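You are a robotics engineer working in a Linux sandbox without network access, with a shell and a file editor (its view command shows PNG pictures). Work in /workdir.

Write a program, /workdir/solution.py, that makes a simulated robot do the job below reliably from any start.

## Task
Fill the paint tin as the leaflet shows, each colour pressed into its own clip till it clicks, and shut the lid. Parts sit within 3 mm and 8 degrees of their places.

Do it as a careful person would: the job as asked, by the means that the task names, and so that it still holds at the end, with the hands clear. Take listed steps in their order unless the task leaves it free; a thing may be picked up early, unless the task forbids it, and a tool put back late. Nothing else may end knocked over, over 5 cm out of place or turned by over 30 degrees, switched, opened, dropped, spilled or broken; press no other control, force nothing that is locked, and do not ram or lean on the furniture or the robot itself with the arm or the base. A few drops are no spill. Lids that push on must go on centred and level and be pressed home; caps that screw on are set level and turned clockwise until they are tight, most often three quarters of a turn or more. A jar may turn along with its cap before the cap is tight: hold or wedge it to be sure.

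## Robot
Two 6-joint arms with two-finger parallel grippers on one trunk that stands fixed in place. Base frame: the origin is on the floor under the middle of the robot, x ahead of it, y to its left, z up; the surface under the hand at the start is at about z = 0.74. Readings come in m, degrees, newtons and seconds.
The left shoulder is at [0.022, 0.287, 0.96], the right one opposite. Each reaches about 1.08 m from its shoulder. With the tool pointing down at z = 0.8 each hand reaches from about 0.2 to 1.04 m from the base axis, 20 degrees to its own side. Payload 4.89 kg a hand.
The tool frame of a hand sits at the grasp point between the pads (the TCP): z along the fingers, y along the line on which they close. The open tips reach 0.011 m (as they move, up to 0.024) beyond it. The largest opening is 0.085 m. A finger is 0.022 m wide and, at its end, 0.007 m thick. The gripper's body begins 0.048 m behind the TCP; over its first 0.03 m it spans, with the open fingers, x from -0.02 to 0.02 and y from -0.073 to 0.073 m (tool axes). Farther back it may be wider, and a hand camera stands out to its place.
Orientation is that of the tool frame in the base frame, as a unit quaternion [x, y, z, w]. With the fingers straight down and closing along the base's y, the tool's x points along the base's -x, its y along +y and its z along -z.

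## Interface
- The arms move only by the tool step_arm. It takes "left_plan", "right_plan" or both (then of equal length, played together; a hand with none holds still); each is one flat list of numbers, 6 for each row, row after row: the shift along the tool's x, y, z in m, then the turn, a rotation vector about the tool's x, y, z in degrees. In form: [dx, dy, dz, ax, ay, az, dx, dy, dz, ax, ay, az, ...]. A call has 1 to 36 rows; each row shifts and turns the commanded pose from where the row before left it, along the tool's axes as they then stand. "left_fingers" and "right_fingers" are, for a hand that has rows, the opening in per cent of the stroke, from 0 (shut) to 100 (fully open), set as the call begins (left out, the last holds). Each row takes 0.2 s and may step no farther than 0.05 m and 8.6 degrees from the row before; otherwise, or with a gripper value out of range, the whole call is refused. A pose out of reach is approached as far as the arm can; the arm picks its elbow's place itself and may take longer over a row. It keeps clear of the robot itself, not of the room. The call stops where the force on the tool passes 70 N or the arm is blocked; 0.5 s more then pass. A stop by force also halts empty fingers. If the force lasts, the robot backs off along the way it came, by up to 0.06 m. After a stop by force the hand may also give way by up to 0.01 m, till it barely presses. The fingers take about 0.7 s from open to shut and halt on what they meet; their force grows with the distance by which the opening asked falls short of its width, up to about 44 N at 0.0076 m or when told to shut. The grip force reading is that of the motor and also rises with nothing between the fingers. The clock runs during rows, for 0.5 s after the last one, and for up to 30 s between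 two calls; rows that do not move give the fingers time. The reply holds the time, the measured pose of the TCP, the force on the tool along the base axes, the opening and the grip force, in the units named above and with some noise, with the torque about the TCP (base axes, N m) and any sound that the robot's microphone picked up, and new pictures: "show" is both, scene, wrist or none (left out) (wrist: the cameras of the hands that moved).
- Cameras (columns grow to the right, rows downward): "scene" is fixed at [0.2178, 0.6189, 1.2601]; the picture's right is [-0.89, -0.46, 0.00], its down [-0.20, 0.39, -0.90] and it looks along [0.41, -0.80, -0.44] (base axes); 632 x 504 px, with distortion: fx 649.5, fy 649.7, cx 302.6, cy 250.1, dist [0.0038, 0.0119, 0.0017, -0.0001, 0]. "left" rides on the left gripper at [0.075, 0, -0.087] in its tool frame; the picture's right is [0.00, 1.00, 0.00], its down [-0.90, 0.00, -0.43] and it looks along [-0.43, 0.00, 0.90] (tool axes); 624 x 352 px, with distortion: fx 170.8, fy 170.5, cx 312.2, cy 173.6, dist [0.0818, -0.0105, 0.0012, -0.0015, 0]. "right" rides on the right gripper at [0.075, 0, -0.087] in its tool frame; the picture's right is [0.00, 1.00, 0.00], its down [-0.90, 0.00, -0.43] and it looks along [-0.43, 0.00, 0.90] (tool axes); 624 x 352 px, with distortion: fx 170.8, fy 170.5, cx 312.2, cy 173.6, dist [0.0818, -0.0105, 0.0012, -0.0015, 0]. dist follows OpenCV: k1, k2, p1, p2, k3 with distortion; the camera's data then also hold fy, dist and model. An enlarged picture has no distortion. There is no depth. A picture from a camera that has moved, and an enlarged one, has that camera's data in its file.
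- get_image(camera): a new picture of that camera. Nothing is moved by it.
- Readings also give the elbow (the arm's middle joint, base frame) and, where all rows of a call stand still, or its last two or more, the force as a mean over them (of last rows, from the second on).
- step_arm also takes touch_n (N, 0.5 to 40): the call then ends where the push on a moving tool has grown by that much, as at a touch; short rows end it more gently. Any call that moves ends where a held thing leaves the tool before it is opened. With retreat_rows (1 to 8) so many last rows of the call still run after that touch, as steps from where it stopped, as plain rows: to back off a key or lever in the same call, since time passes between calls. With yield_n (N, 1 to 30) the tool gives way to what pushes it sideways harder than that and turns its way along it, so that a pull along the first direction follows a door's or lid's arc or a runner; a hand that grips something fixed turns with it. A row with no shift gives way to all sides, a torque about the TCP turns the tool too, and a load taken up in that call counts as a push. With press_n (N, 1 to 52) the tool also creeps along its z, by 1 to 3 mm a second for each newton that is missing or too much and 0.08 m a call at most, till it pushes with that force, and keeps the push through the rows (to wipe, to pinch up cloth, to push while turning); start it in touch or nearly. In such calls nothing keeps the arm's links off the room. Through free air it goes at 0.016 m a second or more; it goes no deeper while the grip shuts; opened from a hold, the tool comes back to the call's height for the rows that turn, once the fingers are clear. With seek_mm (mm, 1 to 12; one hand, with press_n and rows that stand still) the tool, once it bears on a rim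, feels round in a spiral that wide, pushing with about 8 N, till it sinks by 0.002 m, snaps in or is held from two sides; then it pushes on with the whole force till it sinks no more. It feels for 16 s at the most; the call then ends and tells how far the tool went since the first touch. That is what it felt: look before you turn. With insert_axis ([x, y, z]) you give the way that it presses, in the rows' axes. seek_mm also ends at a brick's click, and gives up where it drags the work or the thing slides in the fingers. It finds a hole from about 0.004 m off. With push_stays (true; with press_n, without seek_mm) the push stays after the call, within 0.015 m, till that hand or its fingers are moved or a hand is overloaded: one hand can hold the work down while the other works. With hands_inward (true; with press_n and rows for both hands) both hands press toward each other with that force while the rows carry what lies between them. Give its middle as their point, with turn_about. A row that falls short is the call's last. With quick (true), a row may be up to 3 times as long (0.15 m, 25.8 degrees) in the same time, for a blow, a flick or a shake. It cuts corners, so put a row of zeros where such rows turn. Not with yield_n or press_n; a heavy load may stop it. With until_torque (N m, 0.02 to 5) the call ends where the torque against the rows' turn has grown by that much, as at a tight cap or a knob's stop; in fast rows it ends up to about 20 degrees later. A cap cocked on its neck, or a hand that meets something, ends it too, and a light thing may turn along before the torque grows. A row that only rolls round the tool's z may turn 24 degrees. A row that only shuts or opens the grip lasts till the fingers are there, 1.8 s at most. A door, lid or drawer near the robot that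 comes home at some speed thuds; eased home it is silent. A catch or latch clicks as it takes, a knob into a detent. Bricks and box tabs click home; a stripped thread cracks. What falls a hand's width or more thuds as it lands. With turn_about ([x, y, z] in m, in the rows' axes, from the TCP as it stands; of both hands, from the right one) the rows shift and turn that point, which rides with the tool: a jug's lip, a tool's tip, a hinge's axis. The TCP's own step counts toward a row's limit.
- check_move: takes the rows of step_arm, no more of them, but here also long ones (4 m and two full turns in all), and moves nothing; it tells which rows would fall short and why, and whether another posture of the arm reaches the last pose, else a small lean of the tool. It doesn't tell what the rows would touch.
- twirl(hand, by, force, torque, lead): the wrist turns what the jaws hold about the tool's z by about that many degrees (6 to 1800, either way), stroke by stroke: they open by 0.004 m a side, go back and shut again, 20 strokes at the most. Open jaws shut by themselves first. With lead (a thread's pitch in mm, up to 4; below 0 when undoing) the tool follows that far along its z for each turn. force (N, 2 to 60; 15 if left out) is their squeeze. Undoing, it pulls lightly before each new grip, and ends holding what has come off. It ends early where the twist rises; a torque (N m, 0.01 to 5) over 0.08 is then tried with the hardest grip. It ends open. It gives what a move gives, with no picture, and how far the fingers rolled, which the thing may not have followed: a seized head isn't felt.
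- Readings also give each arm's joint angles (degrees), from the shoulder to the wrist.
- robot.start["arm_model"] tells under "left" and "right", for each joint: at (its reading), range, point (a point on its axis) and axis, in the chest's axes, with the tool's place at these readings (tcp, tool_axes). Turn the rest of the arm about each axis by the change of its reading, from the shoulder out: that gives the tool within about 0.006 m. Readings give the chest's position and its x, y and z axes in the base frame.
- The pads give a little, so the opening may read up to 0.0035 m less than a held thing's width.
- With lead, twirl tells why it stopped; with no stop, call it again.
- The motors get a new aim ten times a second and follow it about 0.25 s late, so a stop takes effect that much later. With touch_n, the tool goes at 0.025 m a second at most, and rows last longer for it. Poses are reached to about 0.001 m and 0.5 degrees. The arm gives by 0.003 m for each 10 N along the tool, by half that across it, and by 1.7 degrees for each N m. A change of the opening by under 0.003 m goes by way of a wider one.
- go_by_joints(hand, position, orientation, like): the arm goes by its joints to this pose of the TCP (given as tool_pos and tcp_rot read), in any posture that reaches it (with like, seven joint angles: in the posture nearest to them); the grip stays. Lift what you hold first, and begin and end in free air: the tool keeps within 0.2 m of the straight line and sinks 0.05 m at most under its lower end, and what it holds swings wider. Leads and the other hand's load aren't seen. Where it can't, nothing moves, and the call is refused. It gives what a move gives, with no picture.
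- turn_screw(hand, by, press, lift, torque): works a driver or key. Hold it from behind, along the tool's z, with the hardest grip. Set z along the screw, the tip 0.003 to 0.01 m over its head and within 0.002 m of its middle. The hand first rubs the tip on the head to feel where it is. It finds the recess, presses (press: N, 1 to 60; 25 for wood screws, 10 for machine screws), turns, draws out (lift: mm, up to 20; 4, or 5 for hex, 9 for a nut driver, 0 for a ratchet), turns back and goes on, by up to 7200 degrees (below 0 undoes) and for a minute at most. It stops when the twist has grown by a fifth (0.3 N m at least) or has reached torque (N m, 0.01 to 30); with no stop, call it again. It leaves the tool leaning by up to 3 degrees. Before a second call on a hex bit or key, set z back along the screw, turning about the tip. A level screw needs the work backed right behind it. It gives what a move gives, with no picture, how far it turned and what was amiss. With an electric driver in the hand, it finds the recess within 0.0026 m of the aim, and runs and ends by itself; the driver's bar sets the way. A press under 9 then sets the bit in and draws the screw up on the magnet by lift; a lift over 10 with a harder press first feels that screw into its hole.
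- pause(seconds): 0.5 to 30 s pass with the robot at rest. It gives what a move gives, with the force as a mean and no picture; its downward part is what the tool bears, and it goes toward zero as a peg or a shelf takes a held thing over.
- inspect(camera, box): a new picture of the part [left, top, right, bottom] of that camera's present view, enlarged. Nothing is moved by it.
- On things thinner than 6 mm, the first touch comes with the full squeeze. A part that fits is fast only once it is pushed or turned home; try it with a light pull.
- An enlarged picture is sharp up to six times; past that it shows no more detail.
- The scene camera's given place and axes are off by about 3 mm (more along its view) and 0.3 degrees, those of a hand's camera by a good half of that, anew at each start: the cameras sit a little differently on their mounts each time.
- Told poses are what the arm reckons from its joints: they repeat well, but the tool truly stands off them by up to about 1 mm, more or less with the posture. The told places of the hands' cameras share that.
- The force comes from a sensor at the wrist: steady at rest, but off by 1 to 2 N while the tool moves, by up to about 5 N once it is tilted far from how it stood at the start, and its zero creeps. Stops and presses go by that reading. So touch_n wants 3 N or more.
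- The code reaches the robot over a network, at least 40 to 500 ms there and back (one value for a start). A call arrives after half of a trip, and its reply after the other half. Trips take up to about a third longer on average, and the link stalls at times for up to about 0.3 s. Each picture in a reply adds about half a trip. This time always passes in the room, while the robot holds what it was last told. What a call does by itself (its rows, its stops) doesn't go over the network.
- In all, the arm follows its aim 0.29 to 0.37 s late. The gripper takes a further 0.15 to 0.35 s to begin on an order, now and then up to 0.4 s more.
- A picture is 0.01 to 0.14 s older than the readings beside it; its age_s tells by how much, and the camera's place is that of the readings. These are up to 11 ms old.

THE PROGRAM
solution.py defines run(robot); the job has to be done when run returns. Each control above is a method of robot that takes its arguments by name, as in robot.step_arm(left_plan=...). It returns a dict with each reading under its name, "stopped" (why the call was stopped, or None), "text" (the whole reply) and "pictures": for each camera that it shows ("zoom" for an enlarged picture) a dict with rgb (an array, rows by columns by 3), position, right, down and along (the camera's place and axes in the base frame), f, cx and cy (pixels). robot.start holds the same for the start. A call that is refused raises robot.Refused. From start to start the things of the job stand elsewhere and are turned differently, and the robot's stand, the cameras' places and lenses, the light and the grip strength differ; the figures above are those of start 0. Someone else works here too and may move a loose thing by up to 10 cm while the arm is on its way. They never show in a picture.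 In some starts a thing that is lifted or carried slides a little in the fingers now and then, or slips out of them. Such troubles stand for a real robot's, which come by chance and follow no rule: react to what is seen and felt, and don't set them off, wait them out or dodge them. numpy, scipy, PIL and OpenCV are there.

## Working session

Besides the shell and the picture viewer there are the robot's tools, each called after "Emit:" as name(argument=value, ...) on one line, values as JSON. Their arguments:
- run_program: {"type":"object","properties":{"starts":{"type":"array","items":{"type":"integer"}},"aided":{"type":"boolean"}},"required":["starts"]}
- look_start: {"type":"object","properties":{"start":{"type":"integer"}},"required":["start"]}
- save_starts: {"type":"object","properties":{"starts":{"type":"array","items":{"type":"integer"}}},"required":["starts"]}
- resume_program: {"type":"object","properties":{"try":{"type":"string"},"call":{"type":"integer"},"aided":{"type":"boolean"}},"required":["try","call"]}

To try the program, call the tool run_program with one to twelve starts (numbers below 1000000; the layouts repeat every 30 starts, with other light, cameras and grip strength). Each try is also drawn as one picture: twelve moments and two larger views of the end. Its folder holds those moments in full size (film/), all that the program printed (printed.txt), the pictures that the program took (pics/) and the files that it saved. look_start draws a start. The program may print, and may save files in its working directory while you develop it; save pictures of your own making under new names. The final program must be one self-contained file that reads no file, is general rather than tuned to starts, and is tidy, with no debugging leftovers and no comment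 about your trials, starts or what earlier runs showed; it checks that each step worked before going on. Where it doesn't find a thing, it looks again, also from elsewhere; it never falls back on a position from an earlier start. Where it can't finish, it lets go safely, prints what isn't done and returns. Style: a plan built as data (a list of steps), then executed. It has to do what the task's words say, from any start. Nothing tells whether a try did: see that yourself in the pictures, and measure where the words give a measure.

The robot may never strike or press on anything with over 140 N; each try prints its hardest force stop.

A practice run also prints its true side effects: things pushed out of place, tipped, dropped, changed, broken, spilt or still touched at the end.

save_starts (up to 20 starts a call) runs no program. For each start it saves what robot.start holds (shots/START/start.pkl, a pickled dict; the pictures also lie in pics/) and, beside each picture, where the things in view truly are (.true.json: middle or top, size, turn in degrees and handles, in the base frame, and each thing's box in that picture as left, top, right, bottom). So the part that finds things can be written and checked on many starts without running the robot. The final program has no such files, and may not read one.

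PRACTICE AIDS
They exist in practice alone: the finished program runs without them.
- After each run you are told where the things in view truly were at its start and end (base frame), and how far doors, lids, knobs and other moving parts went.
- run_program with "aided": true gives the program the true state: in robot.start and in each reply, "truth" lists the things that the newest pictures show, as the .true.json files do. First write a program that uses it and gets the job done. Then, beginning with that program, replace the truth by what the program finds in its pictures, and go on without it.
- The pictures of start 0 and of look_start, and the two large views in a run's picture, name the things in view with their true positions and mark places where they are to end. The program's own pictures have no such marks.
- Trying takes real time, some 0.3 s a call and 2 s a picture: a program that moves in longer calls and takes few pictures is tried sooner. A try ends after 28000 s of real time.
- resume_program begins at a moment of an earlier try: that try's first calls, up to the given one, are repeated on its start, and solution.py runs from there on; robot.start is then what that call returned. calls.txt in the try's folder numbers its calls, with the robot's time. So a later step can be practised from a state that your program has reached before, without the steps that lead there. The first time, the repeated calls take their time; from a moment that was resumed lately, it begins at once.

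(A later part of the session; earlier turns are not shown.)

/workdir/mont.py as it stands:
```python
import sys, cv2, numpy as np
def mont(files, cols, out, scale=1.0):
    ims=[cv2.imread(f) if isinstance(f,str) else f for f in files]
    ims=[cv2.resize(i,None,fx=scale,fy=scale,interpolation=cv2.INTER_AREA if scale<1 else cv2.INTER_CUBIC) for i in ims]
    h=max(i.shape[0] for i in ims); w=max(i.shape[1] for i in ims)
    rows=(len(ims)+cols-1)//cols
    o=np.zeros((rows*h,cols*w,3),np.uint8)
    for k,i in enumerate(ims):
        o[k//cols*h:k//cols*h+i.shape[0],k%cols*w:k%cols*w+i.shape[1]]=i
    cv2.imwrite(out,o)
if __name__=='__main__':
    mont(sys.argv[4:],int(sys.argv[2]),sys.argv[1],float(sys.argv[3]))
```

Emit:
run_program(starts=[0], aided=true)

```text
start 0: the program ran to its end; ended at 15 s after 11 calls; force stops 0; side effects: none; picture: runs/003_start0/film.png
truly, at the start (base frame, m): paint tin middle [0.765, -0.085, 0.747], turned -89.0 degrees; travel brush middle [0.631, -0.16, 0.754], turned -72.0 degrees; dabbing pad middle [0.767, 0.213, 0.747], turned -9.0 degrees; water dipper middle [0.559, -0.358, 0.747], turned -146.0 degrees; watercolour block middle [0.633, -0.264, 0.746], turned -106.0 degrees; watercolour block middle [0.798, 0.096, 0.746], turned 51.0 degrees; watercolour block middle [0.507, -0.242, 0.746], turned -148.0 degrees; watercolour block middle [0.649, -0.067, 0.746], turned -5.0 degrees; watercolour block middle [0.751, -0.237, 0.746], turned -95.0 degrees; watercolour block middle [0.787, -0.292, 0.746], turned -30.0 degrees; watercolour block middle [0.531, 0.099, 0.746], turned -133.0 degrees; watercolour block middle [0.806, -0.382, 0.746], turned 149.0 degrees; watercolour block middle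 [0.638, 0.021, 0.746], turned -68.0 degrees; watercolour block middle [0.735, -0.307, 0.746], turned -38.0 degrees; watercolour block middle [0.653, 0.14, 0.746], turned 122.0 degrees; watercolour block middle [0.589, 0.029, 0.746], turned 179.0 degrees
truly, at the end (base frame, m): paint tin middle [0.765, -0.085, 0.747], turned -89.0 degrees; travel brush middle [0.631, -0.16, 0.754], turned -72.0 degrees; dabbing pad middle [0.767, 0.213, 0.747], turned -9.0 degrees; water dipper middle [0.559, -0.358, 0.747], turned -146.0 degrees; watercolour block middle [0.633, -0.264, 0.746], turned -106.0 degrees; watercolour block middle [0.798, 0.096, 0.746], turned 51.0 degrees; watercolour block middle [0.507, -0.242, 0.746], turned -148.0 degrees; watercolour block middle [0.649, -0.067, 0.746], turned -5.0 degrees; watercolour block middle [0.751, -0.237, 0.746], turned -95.0 degrees; watercolour block middle [0.787, -0.292, 0.746], turned -30.0 degrees; watercolour block middle [0.531, 0.099, 0.746], turned -133.0 degrees; watercolour block middle [0.806, -0.382, 0.746], turned 149.0 degrees; watercolour block middle [0.638, 0.021, 0.746], turned -68.0 degrees; watercolour block middle [0.735, -0.307, 0.746], turned -38.0 degrees; watercolour block middle [0.653, 0.14, 0.746], turned 122.0 degrees; watercolour block middle [0.589, 0.029, 0.746], turned 179.0 degrees
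 -0.0055,  0.433 ]), 'along': array([ 0.433 ,  0.0013, -0.9014]), 'f': 550.4, 'cx': 302.9, 'cy': 265.2, 'age_s': 0.033, 'rgb': (350, 624, 3)}
[{'name': 'paint tin', 'centre': [0.765, -0.085, 0.747], 'size': [0.188, 0.116, 0.014], 'yaw': -89.0, 'tilt': 0, 'foot_top_z': [0.74, 0.754]}, {'name': 'travel brush', 'centre': [0.631, -0.16, 0.754], 'size': [0.12, 0.009, 0.009], 'yaw': -72.0, 'tilt': 7, 'foot_top_z': [0.749, 0.759]}, {'name': 'dabbing pad', 'centre': [0.767, 0.213, 0.747], 'size': [0.026, 0.034, 0.014], 'yaw': -9.0, 'tilt': 0, 'foot_top_z': [0.74, 0.754]}, {'name': 'water dipper', 'centre': [0.559, -0.358, 0.747], 'size': [0.028, 0.028, 0.015], 'yaw': -146.0, 'tilt': 0, 'foot_top_z': [0.74, 0.755]}, {'name': 'watercolour block', 'centre': [0.633, -0.264, 0.746], 'size': [0.019, 0.03, 0.012], 'yaw': -106.0, 'tilt': 0, 'foot_top_z': [0.74, 0.752]}, {'name': 'watercolour block', 'centre': [0.798, 0.096, 0.746], 'size': [0.019, 0.03, 0.012], 'yaw': 51.0, 'tilt': 0, 'foot_top_z': [0.74, 0.752]}, {'name': 'watercolour block', 'centre': [0.507, -0.242, 0.746], 'size': [0.019, 0.03, 0.012], 'yaw': -148.0, 'tilt': 0, 'foot_top_z': [0.74, 0.752]}, {'name': 'watercolour block', 'centre': [0.649, -0.067, 0.746], 'size': [0.019, 0.03, 0.012], 'yaw': -5.0, 'tilt': 0, 'foot_top_z': [0.74, 0.752]}, {'name': 'watercolour block', 'centre': [0.751, -0.237, 0.746], 'size': [0.019, 0.03, 0.012], 'yaw': -95.0, 'tilt': 0, 'foot_top_z': [0.74, 0.752]}, {'name': 'watercolour block', 'centre': [0.787, -0.292, 0.746], 'size': [0.019, 0.03, 0.012], 'yaw': -30.0, 'tilt': 0, 'foot_top_z': [0.74, 0.752]}, {'name': 'watercolour block', 'centre': [0.531, 0.099, 0.746], 'size': [0.019, 0.03, 0.012], 'yaw': -133.0, 'tilt': 0, 'foot_top_z': [0.74, 0.752]}, {'name': 'watercolour block', 'centre': [0.806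, -0.382, 0.746], 'size': [0.019, 0.03, 0.012], 'yaw': 149.0, 'tilt': 0, 'foot_top_z': [0.74, 0.752]}, {'name': 'watercolour block', 'centre': [0.638, 0.021, 0.746], 'size': [0.019, 0.03, 0.012], 'yaw': -68.0, 'tilt': 0, 'foot_top_z': [0.74, 0.752]}, {'name': 'watercolour block', 'centre': [0.735, -0.307, 0.746], 'size': [0.019, 0.03, 0.012], 'yaw': -38.0, 'tilt': 0, 'foot_top_z': [0.74, 0.752]}, {'name': 'watercolour block', 'centre': [0.653, 0.14, 0.746], 'size': [0.019, 0.03, 0.012], 'yaw': 122.0, 'tilt': 0, 'foot_top_z': [0.74, 0.752]}, {'name': 'watercolour block', 'centre': [0.589, 0.029, 0.746], 'size': [0.019, 0.03, 0.012], 'yaw': 179.0, 'tilt': 0, 'foot_top_z': [0.74, 0.752]}]
```

```bash
cd /workdir; ls -R runs/003_start0 | head -70; cut -c1-600 runs/003_start0/printed.txt | sed -n 2,60p; cat runs/003_start0/calls.txt | cut -c1-200
```

```text
runs/003_start0:
calls.txt
film
film.png
pics
printed.txt
s1.pkl
s1.png
solution.py
w1.pkl
w1.png
w2.pkl
w2.png
w3.pkl
w3.png
z2.pkl
z2.png
z2_0.pkl
z2_0.png
z2_1.pkl
z2_1.png
z2_2.pkl
z2_2.png
z2_3.pkl
z2_3.png
z3.pkl
z3.png

runs/003_start0/film:
00_0s.png
01_0s.png
02_6s.png
03_6s.png
04_6s.png
05_8s.png
06_8s.png
07_14s.png
08_14s.png
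09_14s.png
10_15s.png
11_15s.png

runs/003_start0/pics:
000_left.json
000_left.png
000_right.json
000_right.png
000_scene.json
000_scene.png
002_zoom.json
002_zoom.png
003_right.json
003_right.png
003_scene.json
003_scene.png
004_right.json
004_right.png
004_scene.json
004_scene.png
005_zoom.json
005_zoom.png
006_zoom.json
006_zoom.png
007_zoom.json
007_zoom.png
008_zoom.json
008_zoom.png
009_zoom.json
009_zoom.png
010_right.json
time: 2.0
left_tool_pos: [0.4503, 0.3498, 1.0597]
left_tcp_rot: [-0.001, 1.0, -0.002, 0.001]
left_force: [0.3, 0.3, -0.2]
left_ft_torque: [-0.04, 0.03, 0.01]
left_opening: 0.0851
left_finger_force: 0.1
left_joint angles: [-9.7, -15.5, 0.0, 115.5, 100.1, 89.8, -9.6]
left_elbow: [-0.0511, 0.394, 1.37]
right_tool_pos: [0.4834, -0.3775, 1.0055]
right_tcp_rot: [-0.001, 1.0, 0.0, 0.0]
right_force: [-0.3, 0.0, -0.2]
right_ft_torque: [0.01, -0.06, 0.01]
right_opening: 0.0851
right_finger_force: 0.1
right_joint angles: [-12.7, -8.8, 0.0, 118.6, 109.8, 90.0, -12.7]
right_elbow: [-0.0019, -0.3989, 1.3798]
left joints allow a turn about the tool's z of: [160.0, -180.0]
chest position: [-0.0001, 0.0001, 0.96]
chest axes: [[1.0, 0.0001, 0.0], [-0.0001, 1.0, -0.0001], [0.0, 0.0001, 1.0]]
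s1 {'position': array([0.2178, 0.6189, 1.2601]), 'right': array([-0.8885, -0.4589,  0.    ]), 'down': array([-0.2034,  0.3939, -0.8964]), 'along': array([ 0.4113, -0.7964, -0.4433]), 'f': 1260.0, 'cx': 645.1, 'cy': 330.0, 'age_s': 0.027, 'rgb': (504, 632, 3)}
dict_keys(['stopped', 'text', '1.94 times; it has an f, cx and cy of its own', 'truth', 'pictures']) 1.94 times; it has an f, cx and cy of its own
time: 5.7
left_tool_pos: [0.4504, 0.3497, 1.06]
left_tcp_rot: [-0.001, 1.0, 0.0, 0.0]
left_force: [-0.1, 0.2, -0.7]
left_ft_torque: [-0.04, 0.01, 0.0]
left_opening: 0.0851
left_finger_force: 0.0
left_joint angles: [-9.5, -15.4, 0.0, 115.4, 100.0, 90.0, -9.5]
left_elbow: [-0.05, 0.3942, 1.37]
right_tool_pos: [0.7204, -0.0855, 0.9999]
right_tcp_rot: [-0.001, 0.992, -0.001, 0.129]
right_force: [-0.7, 0.3, -0.1]
right_ft_torque: [-0.05, -0.11, 0.01]
right_opening: 0.0851
right_finger_force: 0.1
right_joint angles: [17.9, 28.6, 0.0, 79.8, 122.5, 94.6, 17.2]
right_elbow: [0.252, -0.3509, 1.3331]
right joints allow a turn about the tool's z of: [150.0, -190.0]
chest position: [-0.0001, -0.0, 0.96]
chest axes: [[1.0, 0.0001, 0.0], [-0.0001, 1.0, 0.0], [0.0, 0.0, 1.0]]
w1 {'position': array([ 0.6254, -0.0859,  1.0654]), 'right': array([-0.0035,  1.    , -0.0011]), 'down': array([0.7632, 0.0035, 0.6462]), 'along': array([ 0.6461,  0.0014, -0.7632]), 'f': 170.8, 'cx': 312.2, 'cy': 173.6, 'fy': 170.5, 'dist': array([ 0.0818, -0.0105,  0.0012, -0.0015,  0.    ]), 'model': 'radial', 'age_s': 0.033, 'rgb': (352, 624, 3)}
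time: 8.2
left_tool_pos: [0.4504, 0.3497, 1.0599]
left_tcp_rot: [0.0, 1.0, 0.0, 0.0]
left_force: [0.2, 0.3, -0.4]
left_ft_torque: [-0.06, 0.03, 0.0]
left_opening: 0.0851
left_finger_force: 0.0
left_joint angles: [-9.5, -15.4, 0.0, 115.4, 100.0, 90.0, -9.5]
left_elbow: [-0.05, 0.3942, 1.37]
right_tool_pos: [0.799, -0.0854, 1.0504]
right_tcp_rot: [0.0, 0.866, 0.001, 0.499]
right_force: [-2.8, 1.1, 0.1]
right_ft_torque: [-0.15, -0.18, -0.04]
right_opening: 0.0851
right_finger_force: 0.1
right_joint angles: [19.9, 34.1, 0.0, 90.9, 183.4, 107.1, 10.3]
1 2.0 s step_arm
2 2.4 s inspect
3 5.7 s step_arm
4 8.2 s step_arm
5 8.9 s inspect
6 9.4 s inspect
7 9.9 s inspect
8 10.5 s inspect
9 11.0 s inspect
10 13.8 s step_arm
11 14.5 s inspect
```

View /workdir/runs/003_start0/film.png

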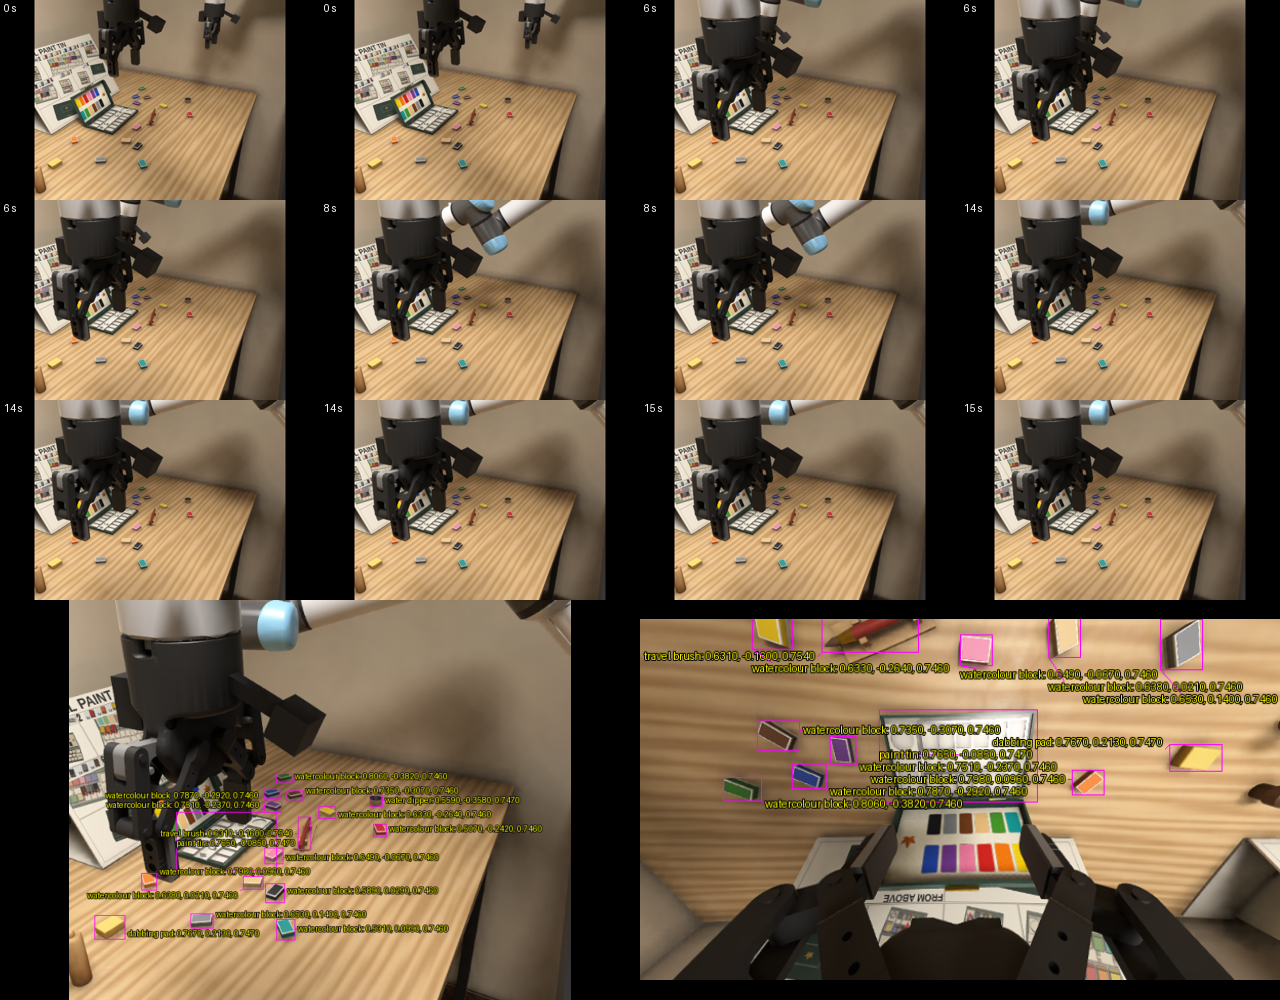

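```bash
cd /workdir; python3 - <<'E'
import cv2
from mont import mont
d='runs/003_start0/'
mont([cv2.imread(d+n+'.png')[::-1,::-1] for n in ['w2','z2','z2_3','z2_2','z2_1','z2_0']],2,'v/a.png',1.5)
mont([cv2.imread(d+n+'.png')[::-1,::-1] for n in ['w3','z3']],1,'v/b.png',2)
E
```

```text
(no output)
```

View /workdir/v/a.png

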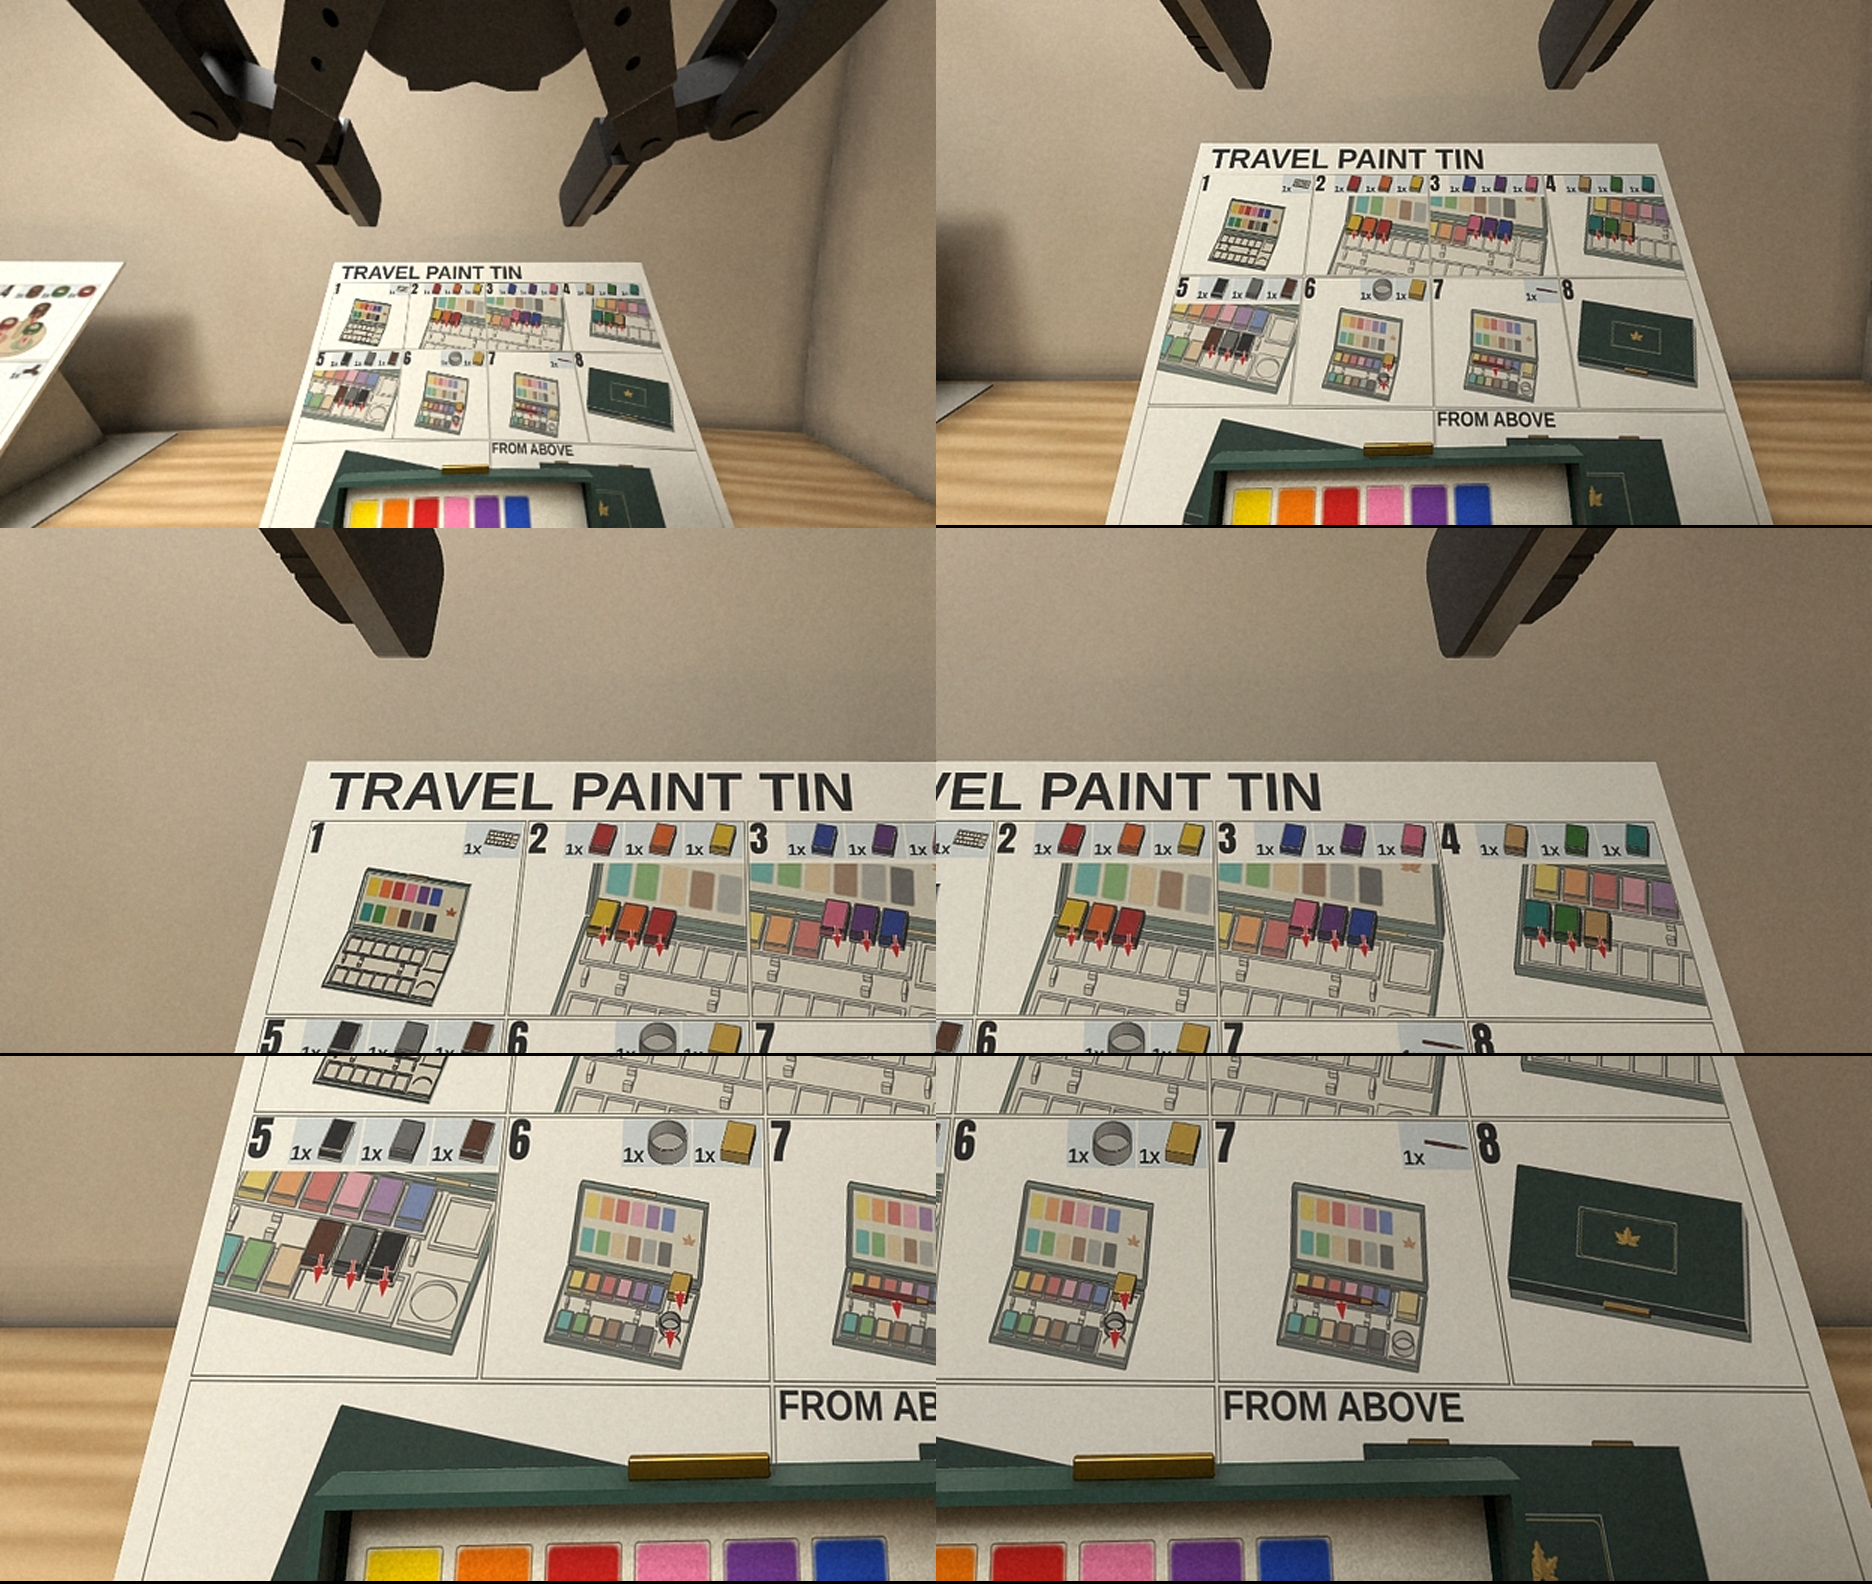

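View /workdir/v/b.png

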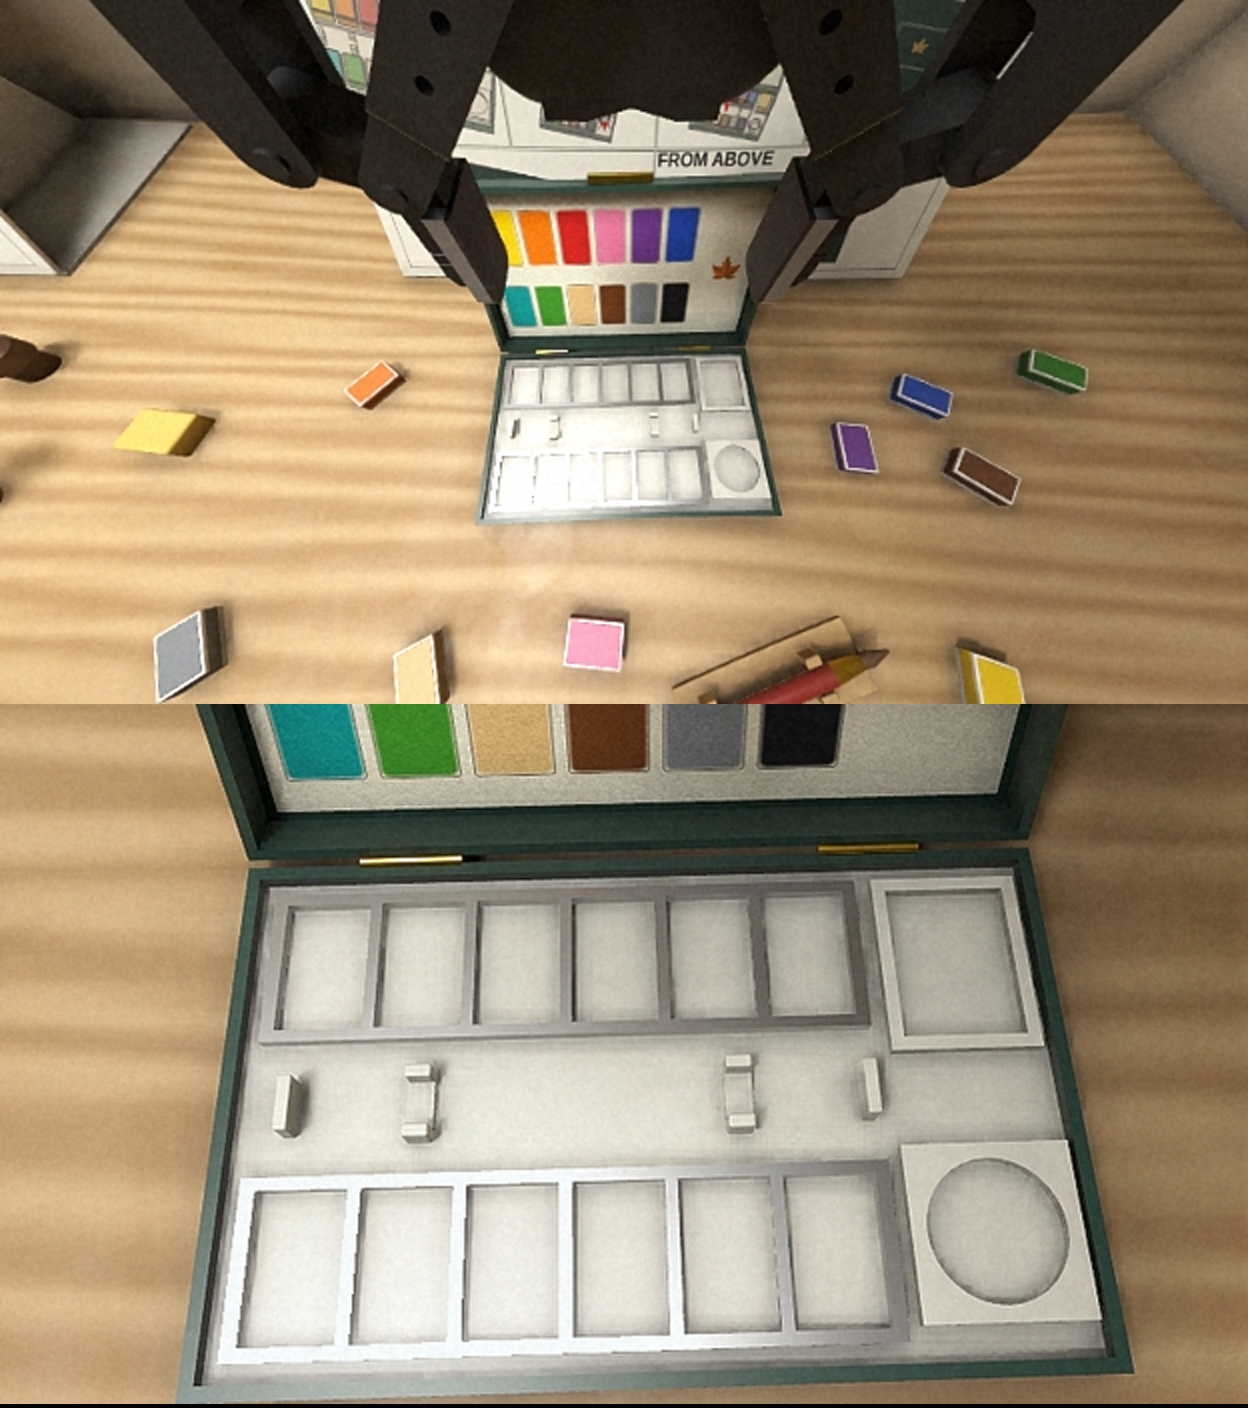

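```bash
cd /workdir; mkdir -p dev; cat > dev/base.py <<'E'
import numpy as np, cv2, pickle
from scipy.spatial.transform import Rotation as Rot
DOWN=Rot.from_quat([0,1,0,0])
CAM=np.array([0.075,0,-0.087])
def ori(yaw,tilt=0,roll=0):
    return Rot.from_euler('z',yaw,degrees=True)*DOWN*Rot.from_euler('y',-tilt,degrees=True)*Rot.from_euler('x',roll,degrees=True)
def proj(pic,P):
    P=np.atleast_2d(P)-pic['position']
    z=P@pic['along']; x=P@pic['right']/z; y=P@pic['down']/z
    if 'dist' in pic:
        k1,k2,p1,p2,k3=pic['dist']; r=x*x+y*y; s=1+k1*r+k2*r*r+k3*r**3
        x,y=x*s+2*p1*x*y+p2*(r+2*x*x),y*s+p1*(r+2*y*y)+2*p2*x*y
    return np.stack([pic['cx']+pic['f']*x,pic['cy']+pic.get('fy',pic['f'])*y],-1)
class B:
    def __init__(s,robot):
        s.r=robot; s.st=dict(robot.start); s.cmd={}
        s.intr={'f':170.8,'cx':312.2,'cy':173.6,'dist':[0.08,-0.01,0,0,0]}
        for h in('left','right'): s.sync(h)
    def pose(s,h): return np.array(s.st[h+'_tool_pos']),Rot.from_quat(s.st[h+'_tcp_rot'])
    def sync(s,h): s.cmd[h]=s.pose(h)
    def log(s,h,tag,r):
        known=('time','left_','right_','chest','left joints','right joints')
        extra=[l for l in r['text'].split('\n') if not l.startswith(known)]
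        print(tag,'t',r.get('time'),'p',r[h+'_tool_pos'],'q',r[h+'_tcp_rot'],'F',r[h+'_force'],'T',r[h+'_ft_torque'],'o',r[h+'_opening'],r[h+'_finger_force'],r['stopped'] or '',extra or '')
    def move(s,h,p=None,R=None,step=0.04,still=0,fingers=None,tag='',**kw):
        p0,R0=s.cmd[h]
        p=p0 if p is None else np.array(p,float); R=R0 if R is None else R
        rv=(R0.inv()*R).as_rotvec()
        n=int(max(1,np.ceil(np.linalg.norm(p-p0)/step),np.ceil(np.degrees(np.linalg.norm(rv))/8)))
        rows=[];Rc=R0
        for i in range(n):
            rows+=list(Rc.inv().apply((p-p0)/n))+list(np.degrees(rv/n))
            Rc=Rc*Rot.from_rotvec(rv/n)
        rows+=[0]*6*still
        if fingers is not None: kw[h+'_fingers']=fingers/0.085*100
        r=s.r.step_arm(**{h+'_plan':[float(x) for x in rows]},**kw)
        s.st.update(r); s.cmd[h]=(p,R); s.log(h,tag+' ->'+str(np.round(p,4)),r)
        if r['stopped'] or 'press_n' in kw: s.sync(h)
        return r
    def save(s,name,pic):
        pickle.dump(dict(pic,st={k:v for k,v in s.st.items() if k not in('pictures','text')}),open(name+'.pkl','wb'))
    def cam(s,h):
        p,R=s.pose(h)
        return dict(s.intr,position=p+R.apply(CAM),right=R.apply([0,1,0]),down=R.apply([-.903,0,-.43]),along=R.apply([-.43,0,.903]))
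    def zoom(s,h,P,half,name):
        c=s.cam(h) if h!='scene' else s.r.start['pictures']['scene']
        P=np.array(P); half=np.array(half)
        uv=proj(c,[P+half*np.array([a,b,d]) for a in(-1,1) for b in(-1,1) for d in(-1,1)])
        W,H=(624,352) if h!='scene' else (632,504)
        box=[int(v) for v in np.clip([*uv.min(0),*uv.max(0)],0,[W,H,W,H])]
        r=s.r.inspect(camera=h,box=box); s.save(name,r['pictures']['zoom']); s.truth=r.get('truth'); return r['pictures']['zoom']
    def look(s,h,P,d,yaw,tilt,**kw):
        R=ori(yaw,tilt); al=R.apply([-.43,0,.903])
        return s.move(h,np.array(P)-d*al-R.apply(CAM),R,still=2,**kw)
E
cat > dev/e1.py <<'E'
def run(robot):
    b=B(robot)
    b.move('left',[0.55,0.6,1.1],ori(0))
    T=np.array([0.765,-0.085,0.748])
    for i,(yaw,tilt,d) in enumerate([(0,-20,0.25),(0,0,0.25),(-90,-20,0.25),(-90,5,0.25),(0,-20,0.3),(90,-20,0.25),(90,5,0.25),(170,-20,0.25)]):
        b.look('right',T,d,yaw,tilt); b.zoom('right',T,[0.065,0.1,0.005],'tin%d'%i)
        if i in(3,6): b.zoom('right',T+[0.08,0,0.06],[0.04,0.1,0.06],'lid%d'%i)
    b.look('right',T,0.3,60,-10)
    b.look('right',T,0.3,0,0)
    for i,dy in enumerate([0.045,-0.045]):
        b.look('right',T+[0,dy,0],0.16,0,-5); b.zoom('right',T+[0.025,dy,0],[0.03,0.05,0.005],'near%d'%i); b.zoom('right',T+[-0.025,dy,0],[0.03,0.05,0.005],'nearb%d'%i)
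    b.look('right',T+[0.04,0,0.04],0.22,0,20); b.zoom('right',T+[0.07,0,0.06],[0.04,0.1,0.06],'lidf')
    for n,P,h in [('pink',[0.649,-0.067,0.746],[.02,.02,.01]),('brush',[0.631,-0.16,0.752],[.03,.065,.01]),('dip',[0.559,-0.358,0.747],[.02,.02,.01])]:
        for j,t in enumerate([-25,30]):
            b.look('right',P,0.17,0,t); b.zoom('right',P,h,n+str(j))
    b.move('right',[0.55,-0.2,1.0],ori(90))
    b.look('left',[0.767,0.213,0.747],0.22,0,10); b.zoom('left',[0.767,0.213,0.747],[.02,.02,.01],'pad')
    b.move('left',[0.55,0.2,1.05],ori(-90))
    b.look('left',[0.55,-0.2,1.04],0.32,-90,64.5)
    for o in(0.085,0.04,0.019,0):
        b.move('right',fingers=o,still=6)
        b.zoom('left',[0.55,-0.2,1.06],[.08,.0,.09],'grip%d'%(o*1000))
    b.move('right',R=ori(0),still=2); b.zoom('left',[0.55,-0.2,1.08],[.1,.0,.11],'gripside')
E
cat dev/base.py dev/e1.py > solution.py;  python3 mont.py v/a.png 6 0.5 shots/{12,13,14,15,16,17,18,19,20,21,22,23,24,25,26,27,28,29}/pics/000_scene.png
```

```text
(no output)
```

Emit:
run_program(starts=[0], aided=true)

```text
start 0: the program ran to its end; ended at 101 s after 56 calls; force stops 0; side effects: none; picture: runs/004_start0/film.png
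truly, at the start (base frame, m): paint tin middle [0.765, -0.085, 0.747], turned -89.0 degrees; travel brush middle [0.631, -0.16, 0.754], turned -72.0 degrees; dabbing pad middle [0.767, 0.213, 0.747], turned -9.0 degrees; water dipper middle [0.559, -0.358, 0.747], turned -146.0 degrees; watercolour block middle [0.633, -0.264, 0.746], turned -106.0 degrees; watercolour block middle [0.798, 0.096, 0.746], turned 51.0 degrees; watercolour block middle [0.507, -0.242, 0.746], turned -148.0 degrees; watercolour block middle [0.649, -0.067, 0.746], turned -5.0 degrees; watercolour block middle [0.751, -0.237, 0.746], turned -95.0 degrees; watercolour block middle [0.787, -0.292, 0.746], turned -30.0 degrees; watercolour block middle [0.531, 0.099, 0.746], turned -133.0 degrees; watercolour block middle [0.806, -0.382, 0.746], turned 149.0 degrees; watercolour block middle [0.638, 0.021, 0.746], turned -68.0 degrees; watercolour block middle [0.735, -0.307, 0.746], turned -38.0 degrees; watercolour block middle [0.653, 0.14, 0.746], turned 122.0 degrees; watercolour block middle [0.589, 0.029, 0.746], turned 179.0 degrees
truly, at the end (base frame, m): paint tin middle [0.765, -0.085, 0.747], turned -89.0 degrees; travel brush middle [0.631, -0.16, 0.754], turned -72.0 degrees; dabbing pad middle [0.767, 0.213, 0.747], turned -9.0 degrees; water dipper middle [0.559, -0.358, 0.747], turned -146.0 degrees; watercolour block middle [0.633, -0.264, 0.746], turned -106.0 degrees; watercolour block middle [0.798, 0.096, 0.746], turned 51.0 degrees; watercolour block middle [0.507, -0.242, 0.746], turned -148.0 degrees; watercolour block middle [0.649, -0.067, 0.746], turned -5.0 degrees; watercolour block middle [0.751, -0.237, 0.746], turned -95.0 degrees; watercolour block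 middle [0.787, -0.292, 0.746], turned -30.0 degrees; watercolour block middle [0.531, 0.099, 0.746], turned -133.0 degrees; watercolour block middle [0.806, -0.382, 0.746], turned 149.0 degrees; watercolour block middle [0.638, 0.021, 0.746], turned -68.0 degrees; watercolour block middle [0.735, -0.307, 0.746], turned -38.0 degrees; watercolour block middle [0.653, 0.14, 0.746], turned 122.0 degrees; watercolour block middle [0.589, 0.029, 0.746], turned 179.0 degrees
0.7761, -0.1307, 0.8045] q [0.001, 0.999, -0.002, -0.044] F [-0.3, 0.6, -0.3] T [-0.07, -0.03, 0.0] o 0.0851 0.1  
 ->[ 0.7484 -0.085   0.8862] t 48.9 p [0.7474, -0.0852, 0.8865] q [0.001, 0.985, -0.002, 0.174] F [-1.4, 0.6, -0.2] T [-0.09, -0.19, -0.01] o 0.0851 0.0  
 ->[ 0.6788 -0.067   0.8055] t 52.0 p [0.6784, -0.0677, 0.8058] q [0.001, 0.977, -0.002, -0.215] F [0.7, -0.1, -0.3] T [0.03, 0.12, -0.05] o 0.0851 0.0  
 ->[ 0.6174 -0.067   0.8045] t 55.2 p [0.617, -0.0673, 0.8045] q [0.001, 0.966, -0.003, 0.259] F [-1.9, 0.8, -0.5] T [-0.13, -0.28, -0.02] o 0.0851 0.0  
 ->[ 0.6608 -0.16    0.8115] t 58.5 p [0.6603, -0.1602, 0.8119] q [0.0, 0.977, -0.002, -0.215] F [0.4, -0.5, -0.7] T [0.09, 0.08, -0.07] o 0.0851 0.1  
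 ->[ 0.5994 -0.16    0.8105] t 61.8 p [0.5994, -0.1608, 0.8108] q [-0.001, 0.966, 0.001, 0.258] F [-1.4, 0.8, -0.6] T [-0.13, -0.22, -0.01] o 0.0851 0.0  
 ->[ 0.5888 -0.358   0.8065] t 65.1 p [0.5885, -0.3585, 0.8072] q [0.002, 0.976, 0.0, -0.216] F [0.8, 0.4, -0.5] T [-0.03, 0.13, -0.03] o 0.0851 0.2  
 ->[ 0.5274 -0.358   0.8055] t 68.4 p [0.527, -0.3584, 0.8064] q [0.001, 0.966, 0.001, 0.26] F [-1.6, 1.1, -0.5] T [-0.19, -0.23, -0.02] o 0.0851 0.0  
 ->[ 0.55 -0.2   1.  ] t 72.2 p [0.5496, -0.1999, 1.0004] q [-0.707, 0.707, -0.003, -0.001] F [-0.5, 0.6, -1.0] T [-0.07, -0.06, -0.02] o 0.0851 0.0  
 ->[0.7283 0.213  0.8536] t 76.2 p [0.7281, 0.2122, 0.8538] q [0.0, 0.996, 0.001, 0.088] F [0.0, 0.4, -0.6] T [-0.06, 0.0, -0.02] o 0.0851 0.1  
 ->[0.55 0.2  1.05] t 80.1 p [0.5502, 0.1992, 1.0505] q [0.707, 0.708, 0.0, 0.001] F [0.1, -0.2, -0.8] T [0.01, 0.03, 0.01] o 0.0851 0.1  
 ->[0.55   0.0092 1.0704] t 83.3 p [0.5495, 0.0085, 1.0711] q [0.599, 0.596, -0.378, 0.377] F [0.6, -2.0, 1.1] T [0.23, 0.03, -0.07] o 0.0851 0.1  
 ->[ 0.55 -0.2   1.  ] t 85.7 p [0.5496, -0.2002, 1.0006] q [-0.706, 0.708, -0.003, 0.0] F [-0.5, 0.6, -0.6] T [-0.07, -0.07, 0.02] o 0.0851 0.2  
 ->[ 0.55 -0.2   1.  ] t 89.1 p [0.5496, -0.2002, 1.0006] q [-0.706, 0.708, -0.003, 0.0] F [-0.2, 0.3, -0.5] T [-0.04, -0.02, 0.01] o 0.0396 0.0  
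 ->[ 0.55 -0.2   1.  ] t 92.4 p [0.5496, -0.2002, 1.0006] q [-0.706, 0.708, -0.003, 0.0] F [-0.1, 0.3, -0.6] T [-0.04, 0.0, 0.01] o 0.0188 0.1  
 ->[ 0.55 -0.2   1.  ] t 96.0 p [0.5496, -0.2002, 1.0006] q [-0.706, 0.708, -0.003, 0.0] F [-0.1, 0.4, -0.1] T [-0.05, -0.02, 0.02] o 0.0 35.1  
 ->[ 0.55 -0.2   1.  ] t 100.2 p [0.5498, -0.2003, 1.0007] q [0.002, 1.0, -0.003, -0.001] F [-0.7, 0.5, -0.4] T [-0.08, -0.1, 0.01] o 0.0 35.8
```

View /workdir/v/a.png

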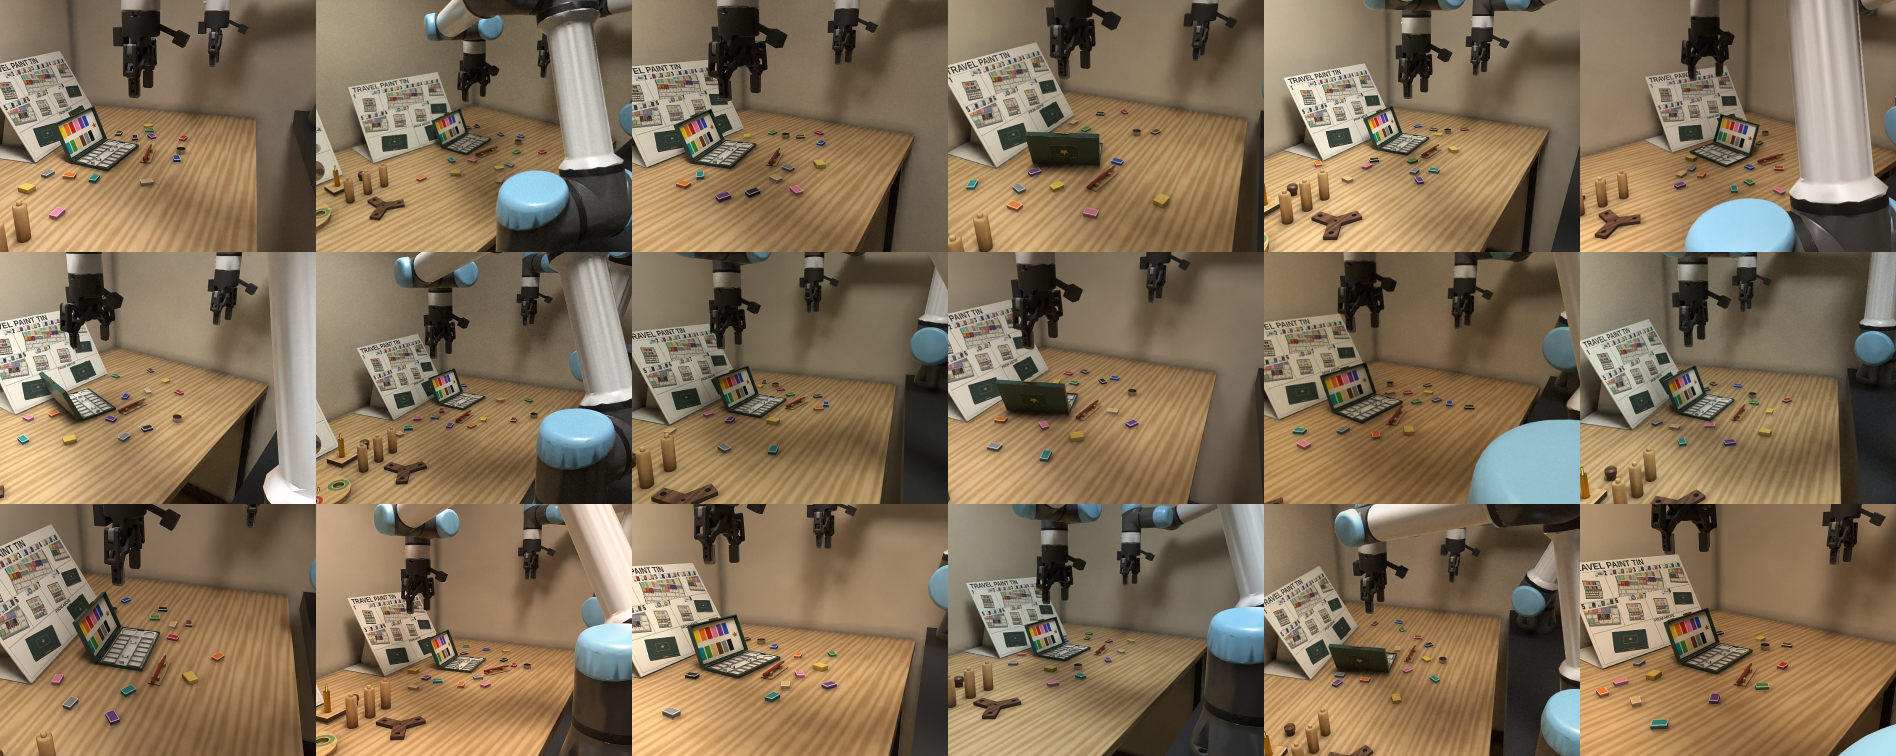

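```bash
cd /workdir; cat > show.py <<'E'
import sys,pickle,cv2,numpy as np
from mont import mont
d=sys.argv[1]
import glob
d=sorted(glob.glob('runs/%s*'%d))[-1]
ims=[]
for n in sys.argv[5:]:
    p=pickle.load(open(f'{d}/{n}.pkl','rb')); i=p['rgb'][:,:,::-1]
    if i.shape[0]<400: i=i[::-1,::-1]
    i=np.ascontiguousarray(i); cv2.putText(i,n,(3,14),0,0.5,(0,255,255),1); ims.append(i)
mont(ims,int(sys.argv[3]),'v/'+sys.argv[2]+'.png',float(sys.argv[4]))
E
python3 show.py 004 a 3 1 tin0 tin1 tin2 tin3 tin5 tin6 tin7 lid3 lidf near0 nearb0 nearb1; python3 show.py 004 b 3 1 pink0 pink1 brush0 brush1 dip0 dip1 pad grip85 grip40 grip19 grip0 gripside; head -12 runs/004*/printed.txt | cut -c1-220
```

```text
 ->[0.55 0.6  1.1 ] t 3.3 p [0.5506, 0.6001, 1.1007] q [0.0, 1.0, -0.002, 0.0] F [-0.1, -0.3, -0.6] T [0.04, -0.02, 0.0] o 0.0851 0.1  
 ->[ 0.7819 -0.085   0.8895] t 6.8 p [0.7819, -0.0848, 0.8896] q [-0.002, 0.985, 0.001, -0.175] F [0.6, -0.2, -0.5] T [0.05, 0.09, -0.03] o 0.0851 0.1  
 ->[ 0.7325 -0.085   0.8868] t 9.4 p [0.7319, -0.0853, 0.8871] q [-0.002, 1.0, -0.001, 0.001] F [-0.4, 0.0, 0.3] T [0.01, -0.05, 0.02] o 0.0851 0.0  
 ->[ 0.765  -0.1019  0.8895] t 13.6 p [0.7646, -0.1019, 0.8895] q [0.697, 0.695, 0.123, -0.124] F [0.1, -0.9, -1.1] T [0.16, 0.03, 0.04] o 0.0851 0.1  
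 ->[ 0.765  -0.0405  0.8834] t 16.4 p [0.7643, -0.0405, 0.8836] q [0.706, 0.707, -0.031, 0.03] F [-0.6, 0.6, 0.0] T [-0.07, -0.1, -0.01] o 0.0851 0.1  
 ->[ 0.7772 -0.085   0.9393] t 21.1 p [0.7767, -0.0854, 0.9394] q [0.002, 0.985, -0.001, -0.175] F [0.5, -0.2, -0.7] T [0.04, 0.09, -0.05] o 0.0851 0.0  
 ->[ 0.765  -0.0681  0.8895] t 25.5 p [0.7645, -0.0686, 0.8893] q [-0.696, 0.697, -0.121, -0.124] F [-1.5, 1.6, -0.7] T [-0.24, -0.2, 0.03] o 0.0851 0.0  
 ->[ 0.765  -0.1295  0.8834] t 28.2 p [0.7646, -0.1298, 0.8838] q [-0.706, 0.707, 0.029, 0.032] F [0.1, 0.1, -0.3] T [-0.02, 0.01, 0.0] o 0.0851 0.1  
 ->[ 0.7483 -0.0821  0.8895] t 32.8 p [0.7476, -0.0824, 0.8893] q [0.981, -0.088, 0.175, 0.016] F [-1.3, 0.6, -0.3] T [-0.11, -0.2, 0.01] o 0.0851 0.1  
 ->[ 0.7544 -0.1034  0.9385] t 37.5 p [0.7539, -0.103, 0.9391] q [-0.496, 0.864, -0.043, -0.078] F [-0.3, 0.7, -0.5] T [-0.09, -0.02, -0.04] o 0.0851 0.1  
 ->[ 0.711  -0.085   0.9319] t 40.4 p [0.7107, -0.0848, 0.9314] q [0.002, 1.0, -0.001, -0.001] F [-0.7, 0.1, 0.0] T [0.0, -0.11, 0.01] o 0.0851 0.1  
 ->[ 0.7762 -0.04    0.8047] t 42.6 p [0.7758, -0.0404, 0.8045] q [0.002, 0.999, -0.002, -0.045] F [-0.1, -0.3, -0.5] T [0.04, -0.02, 0.0] o 0.0851 0.1  
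```

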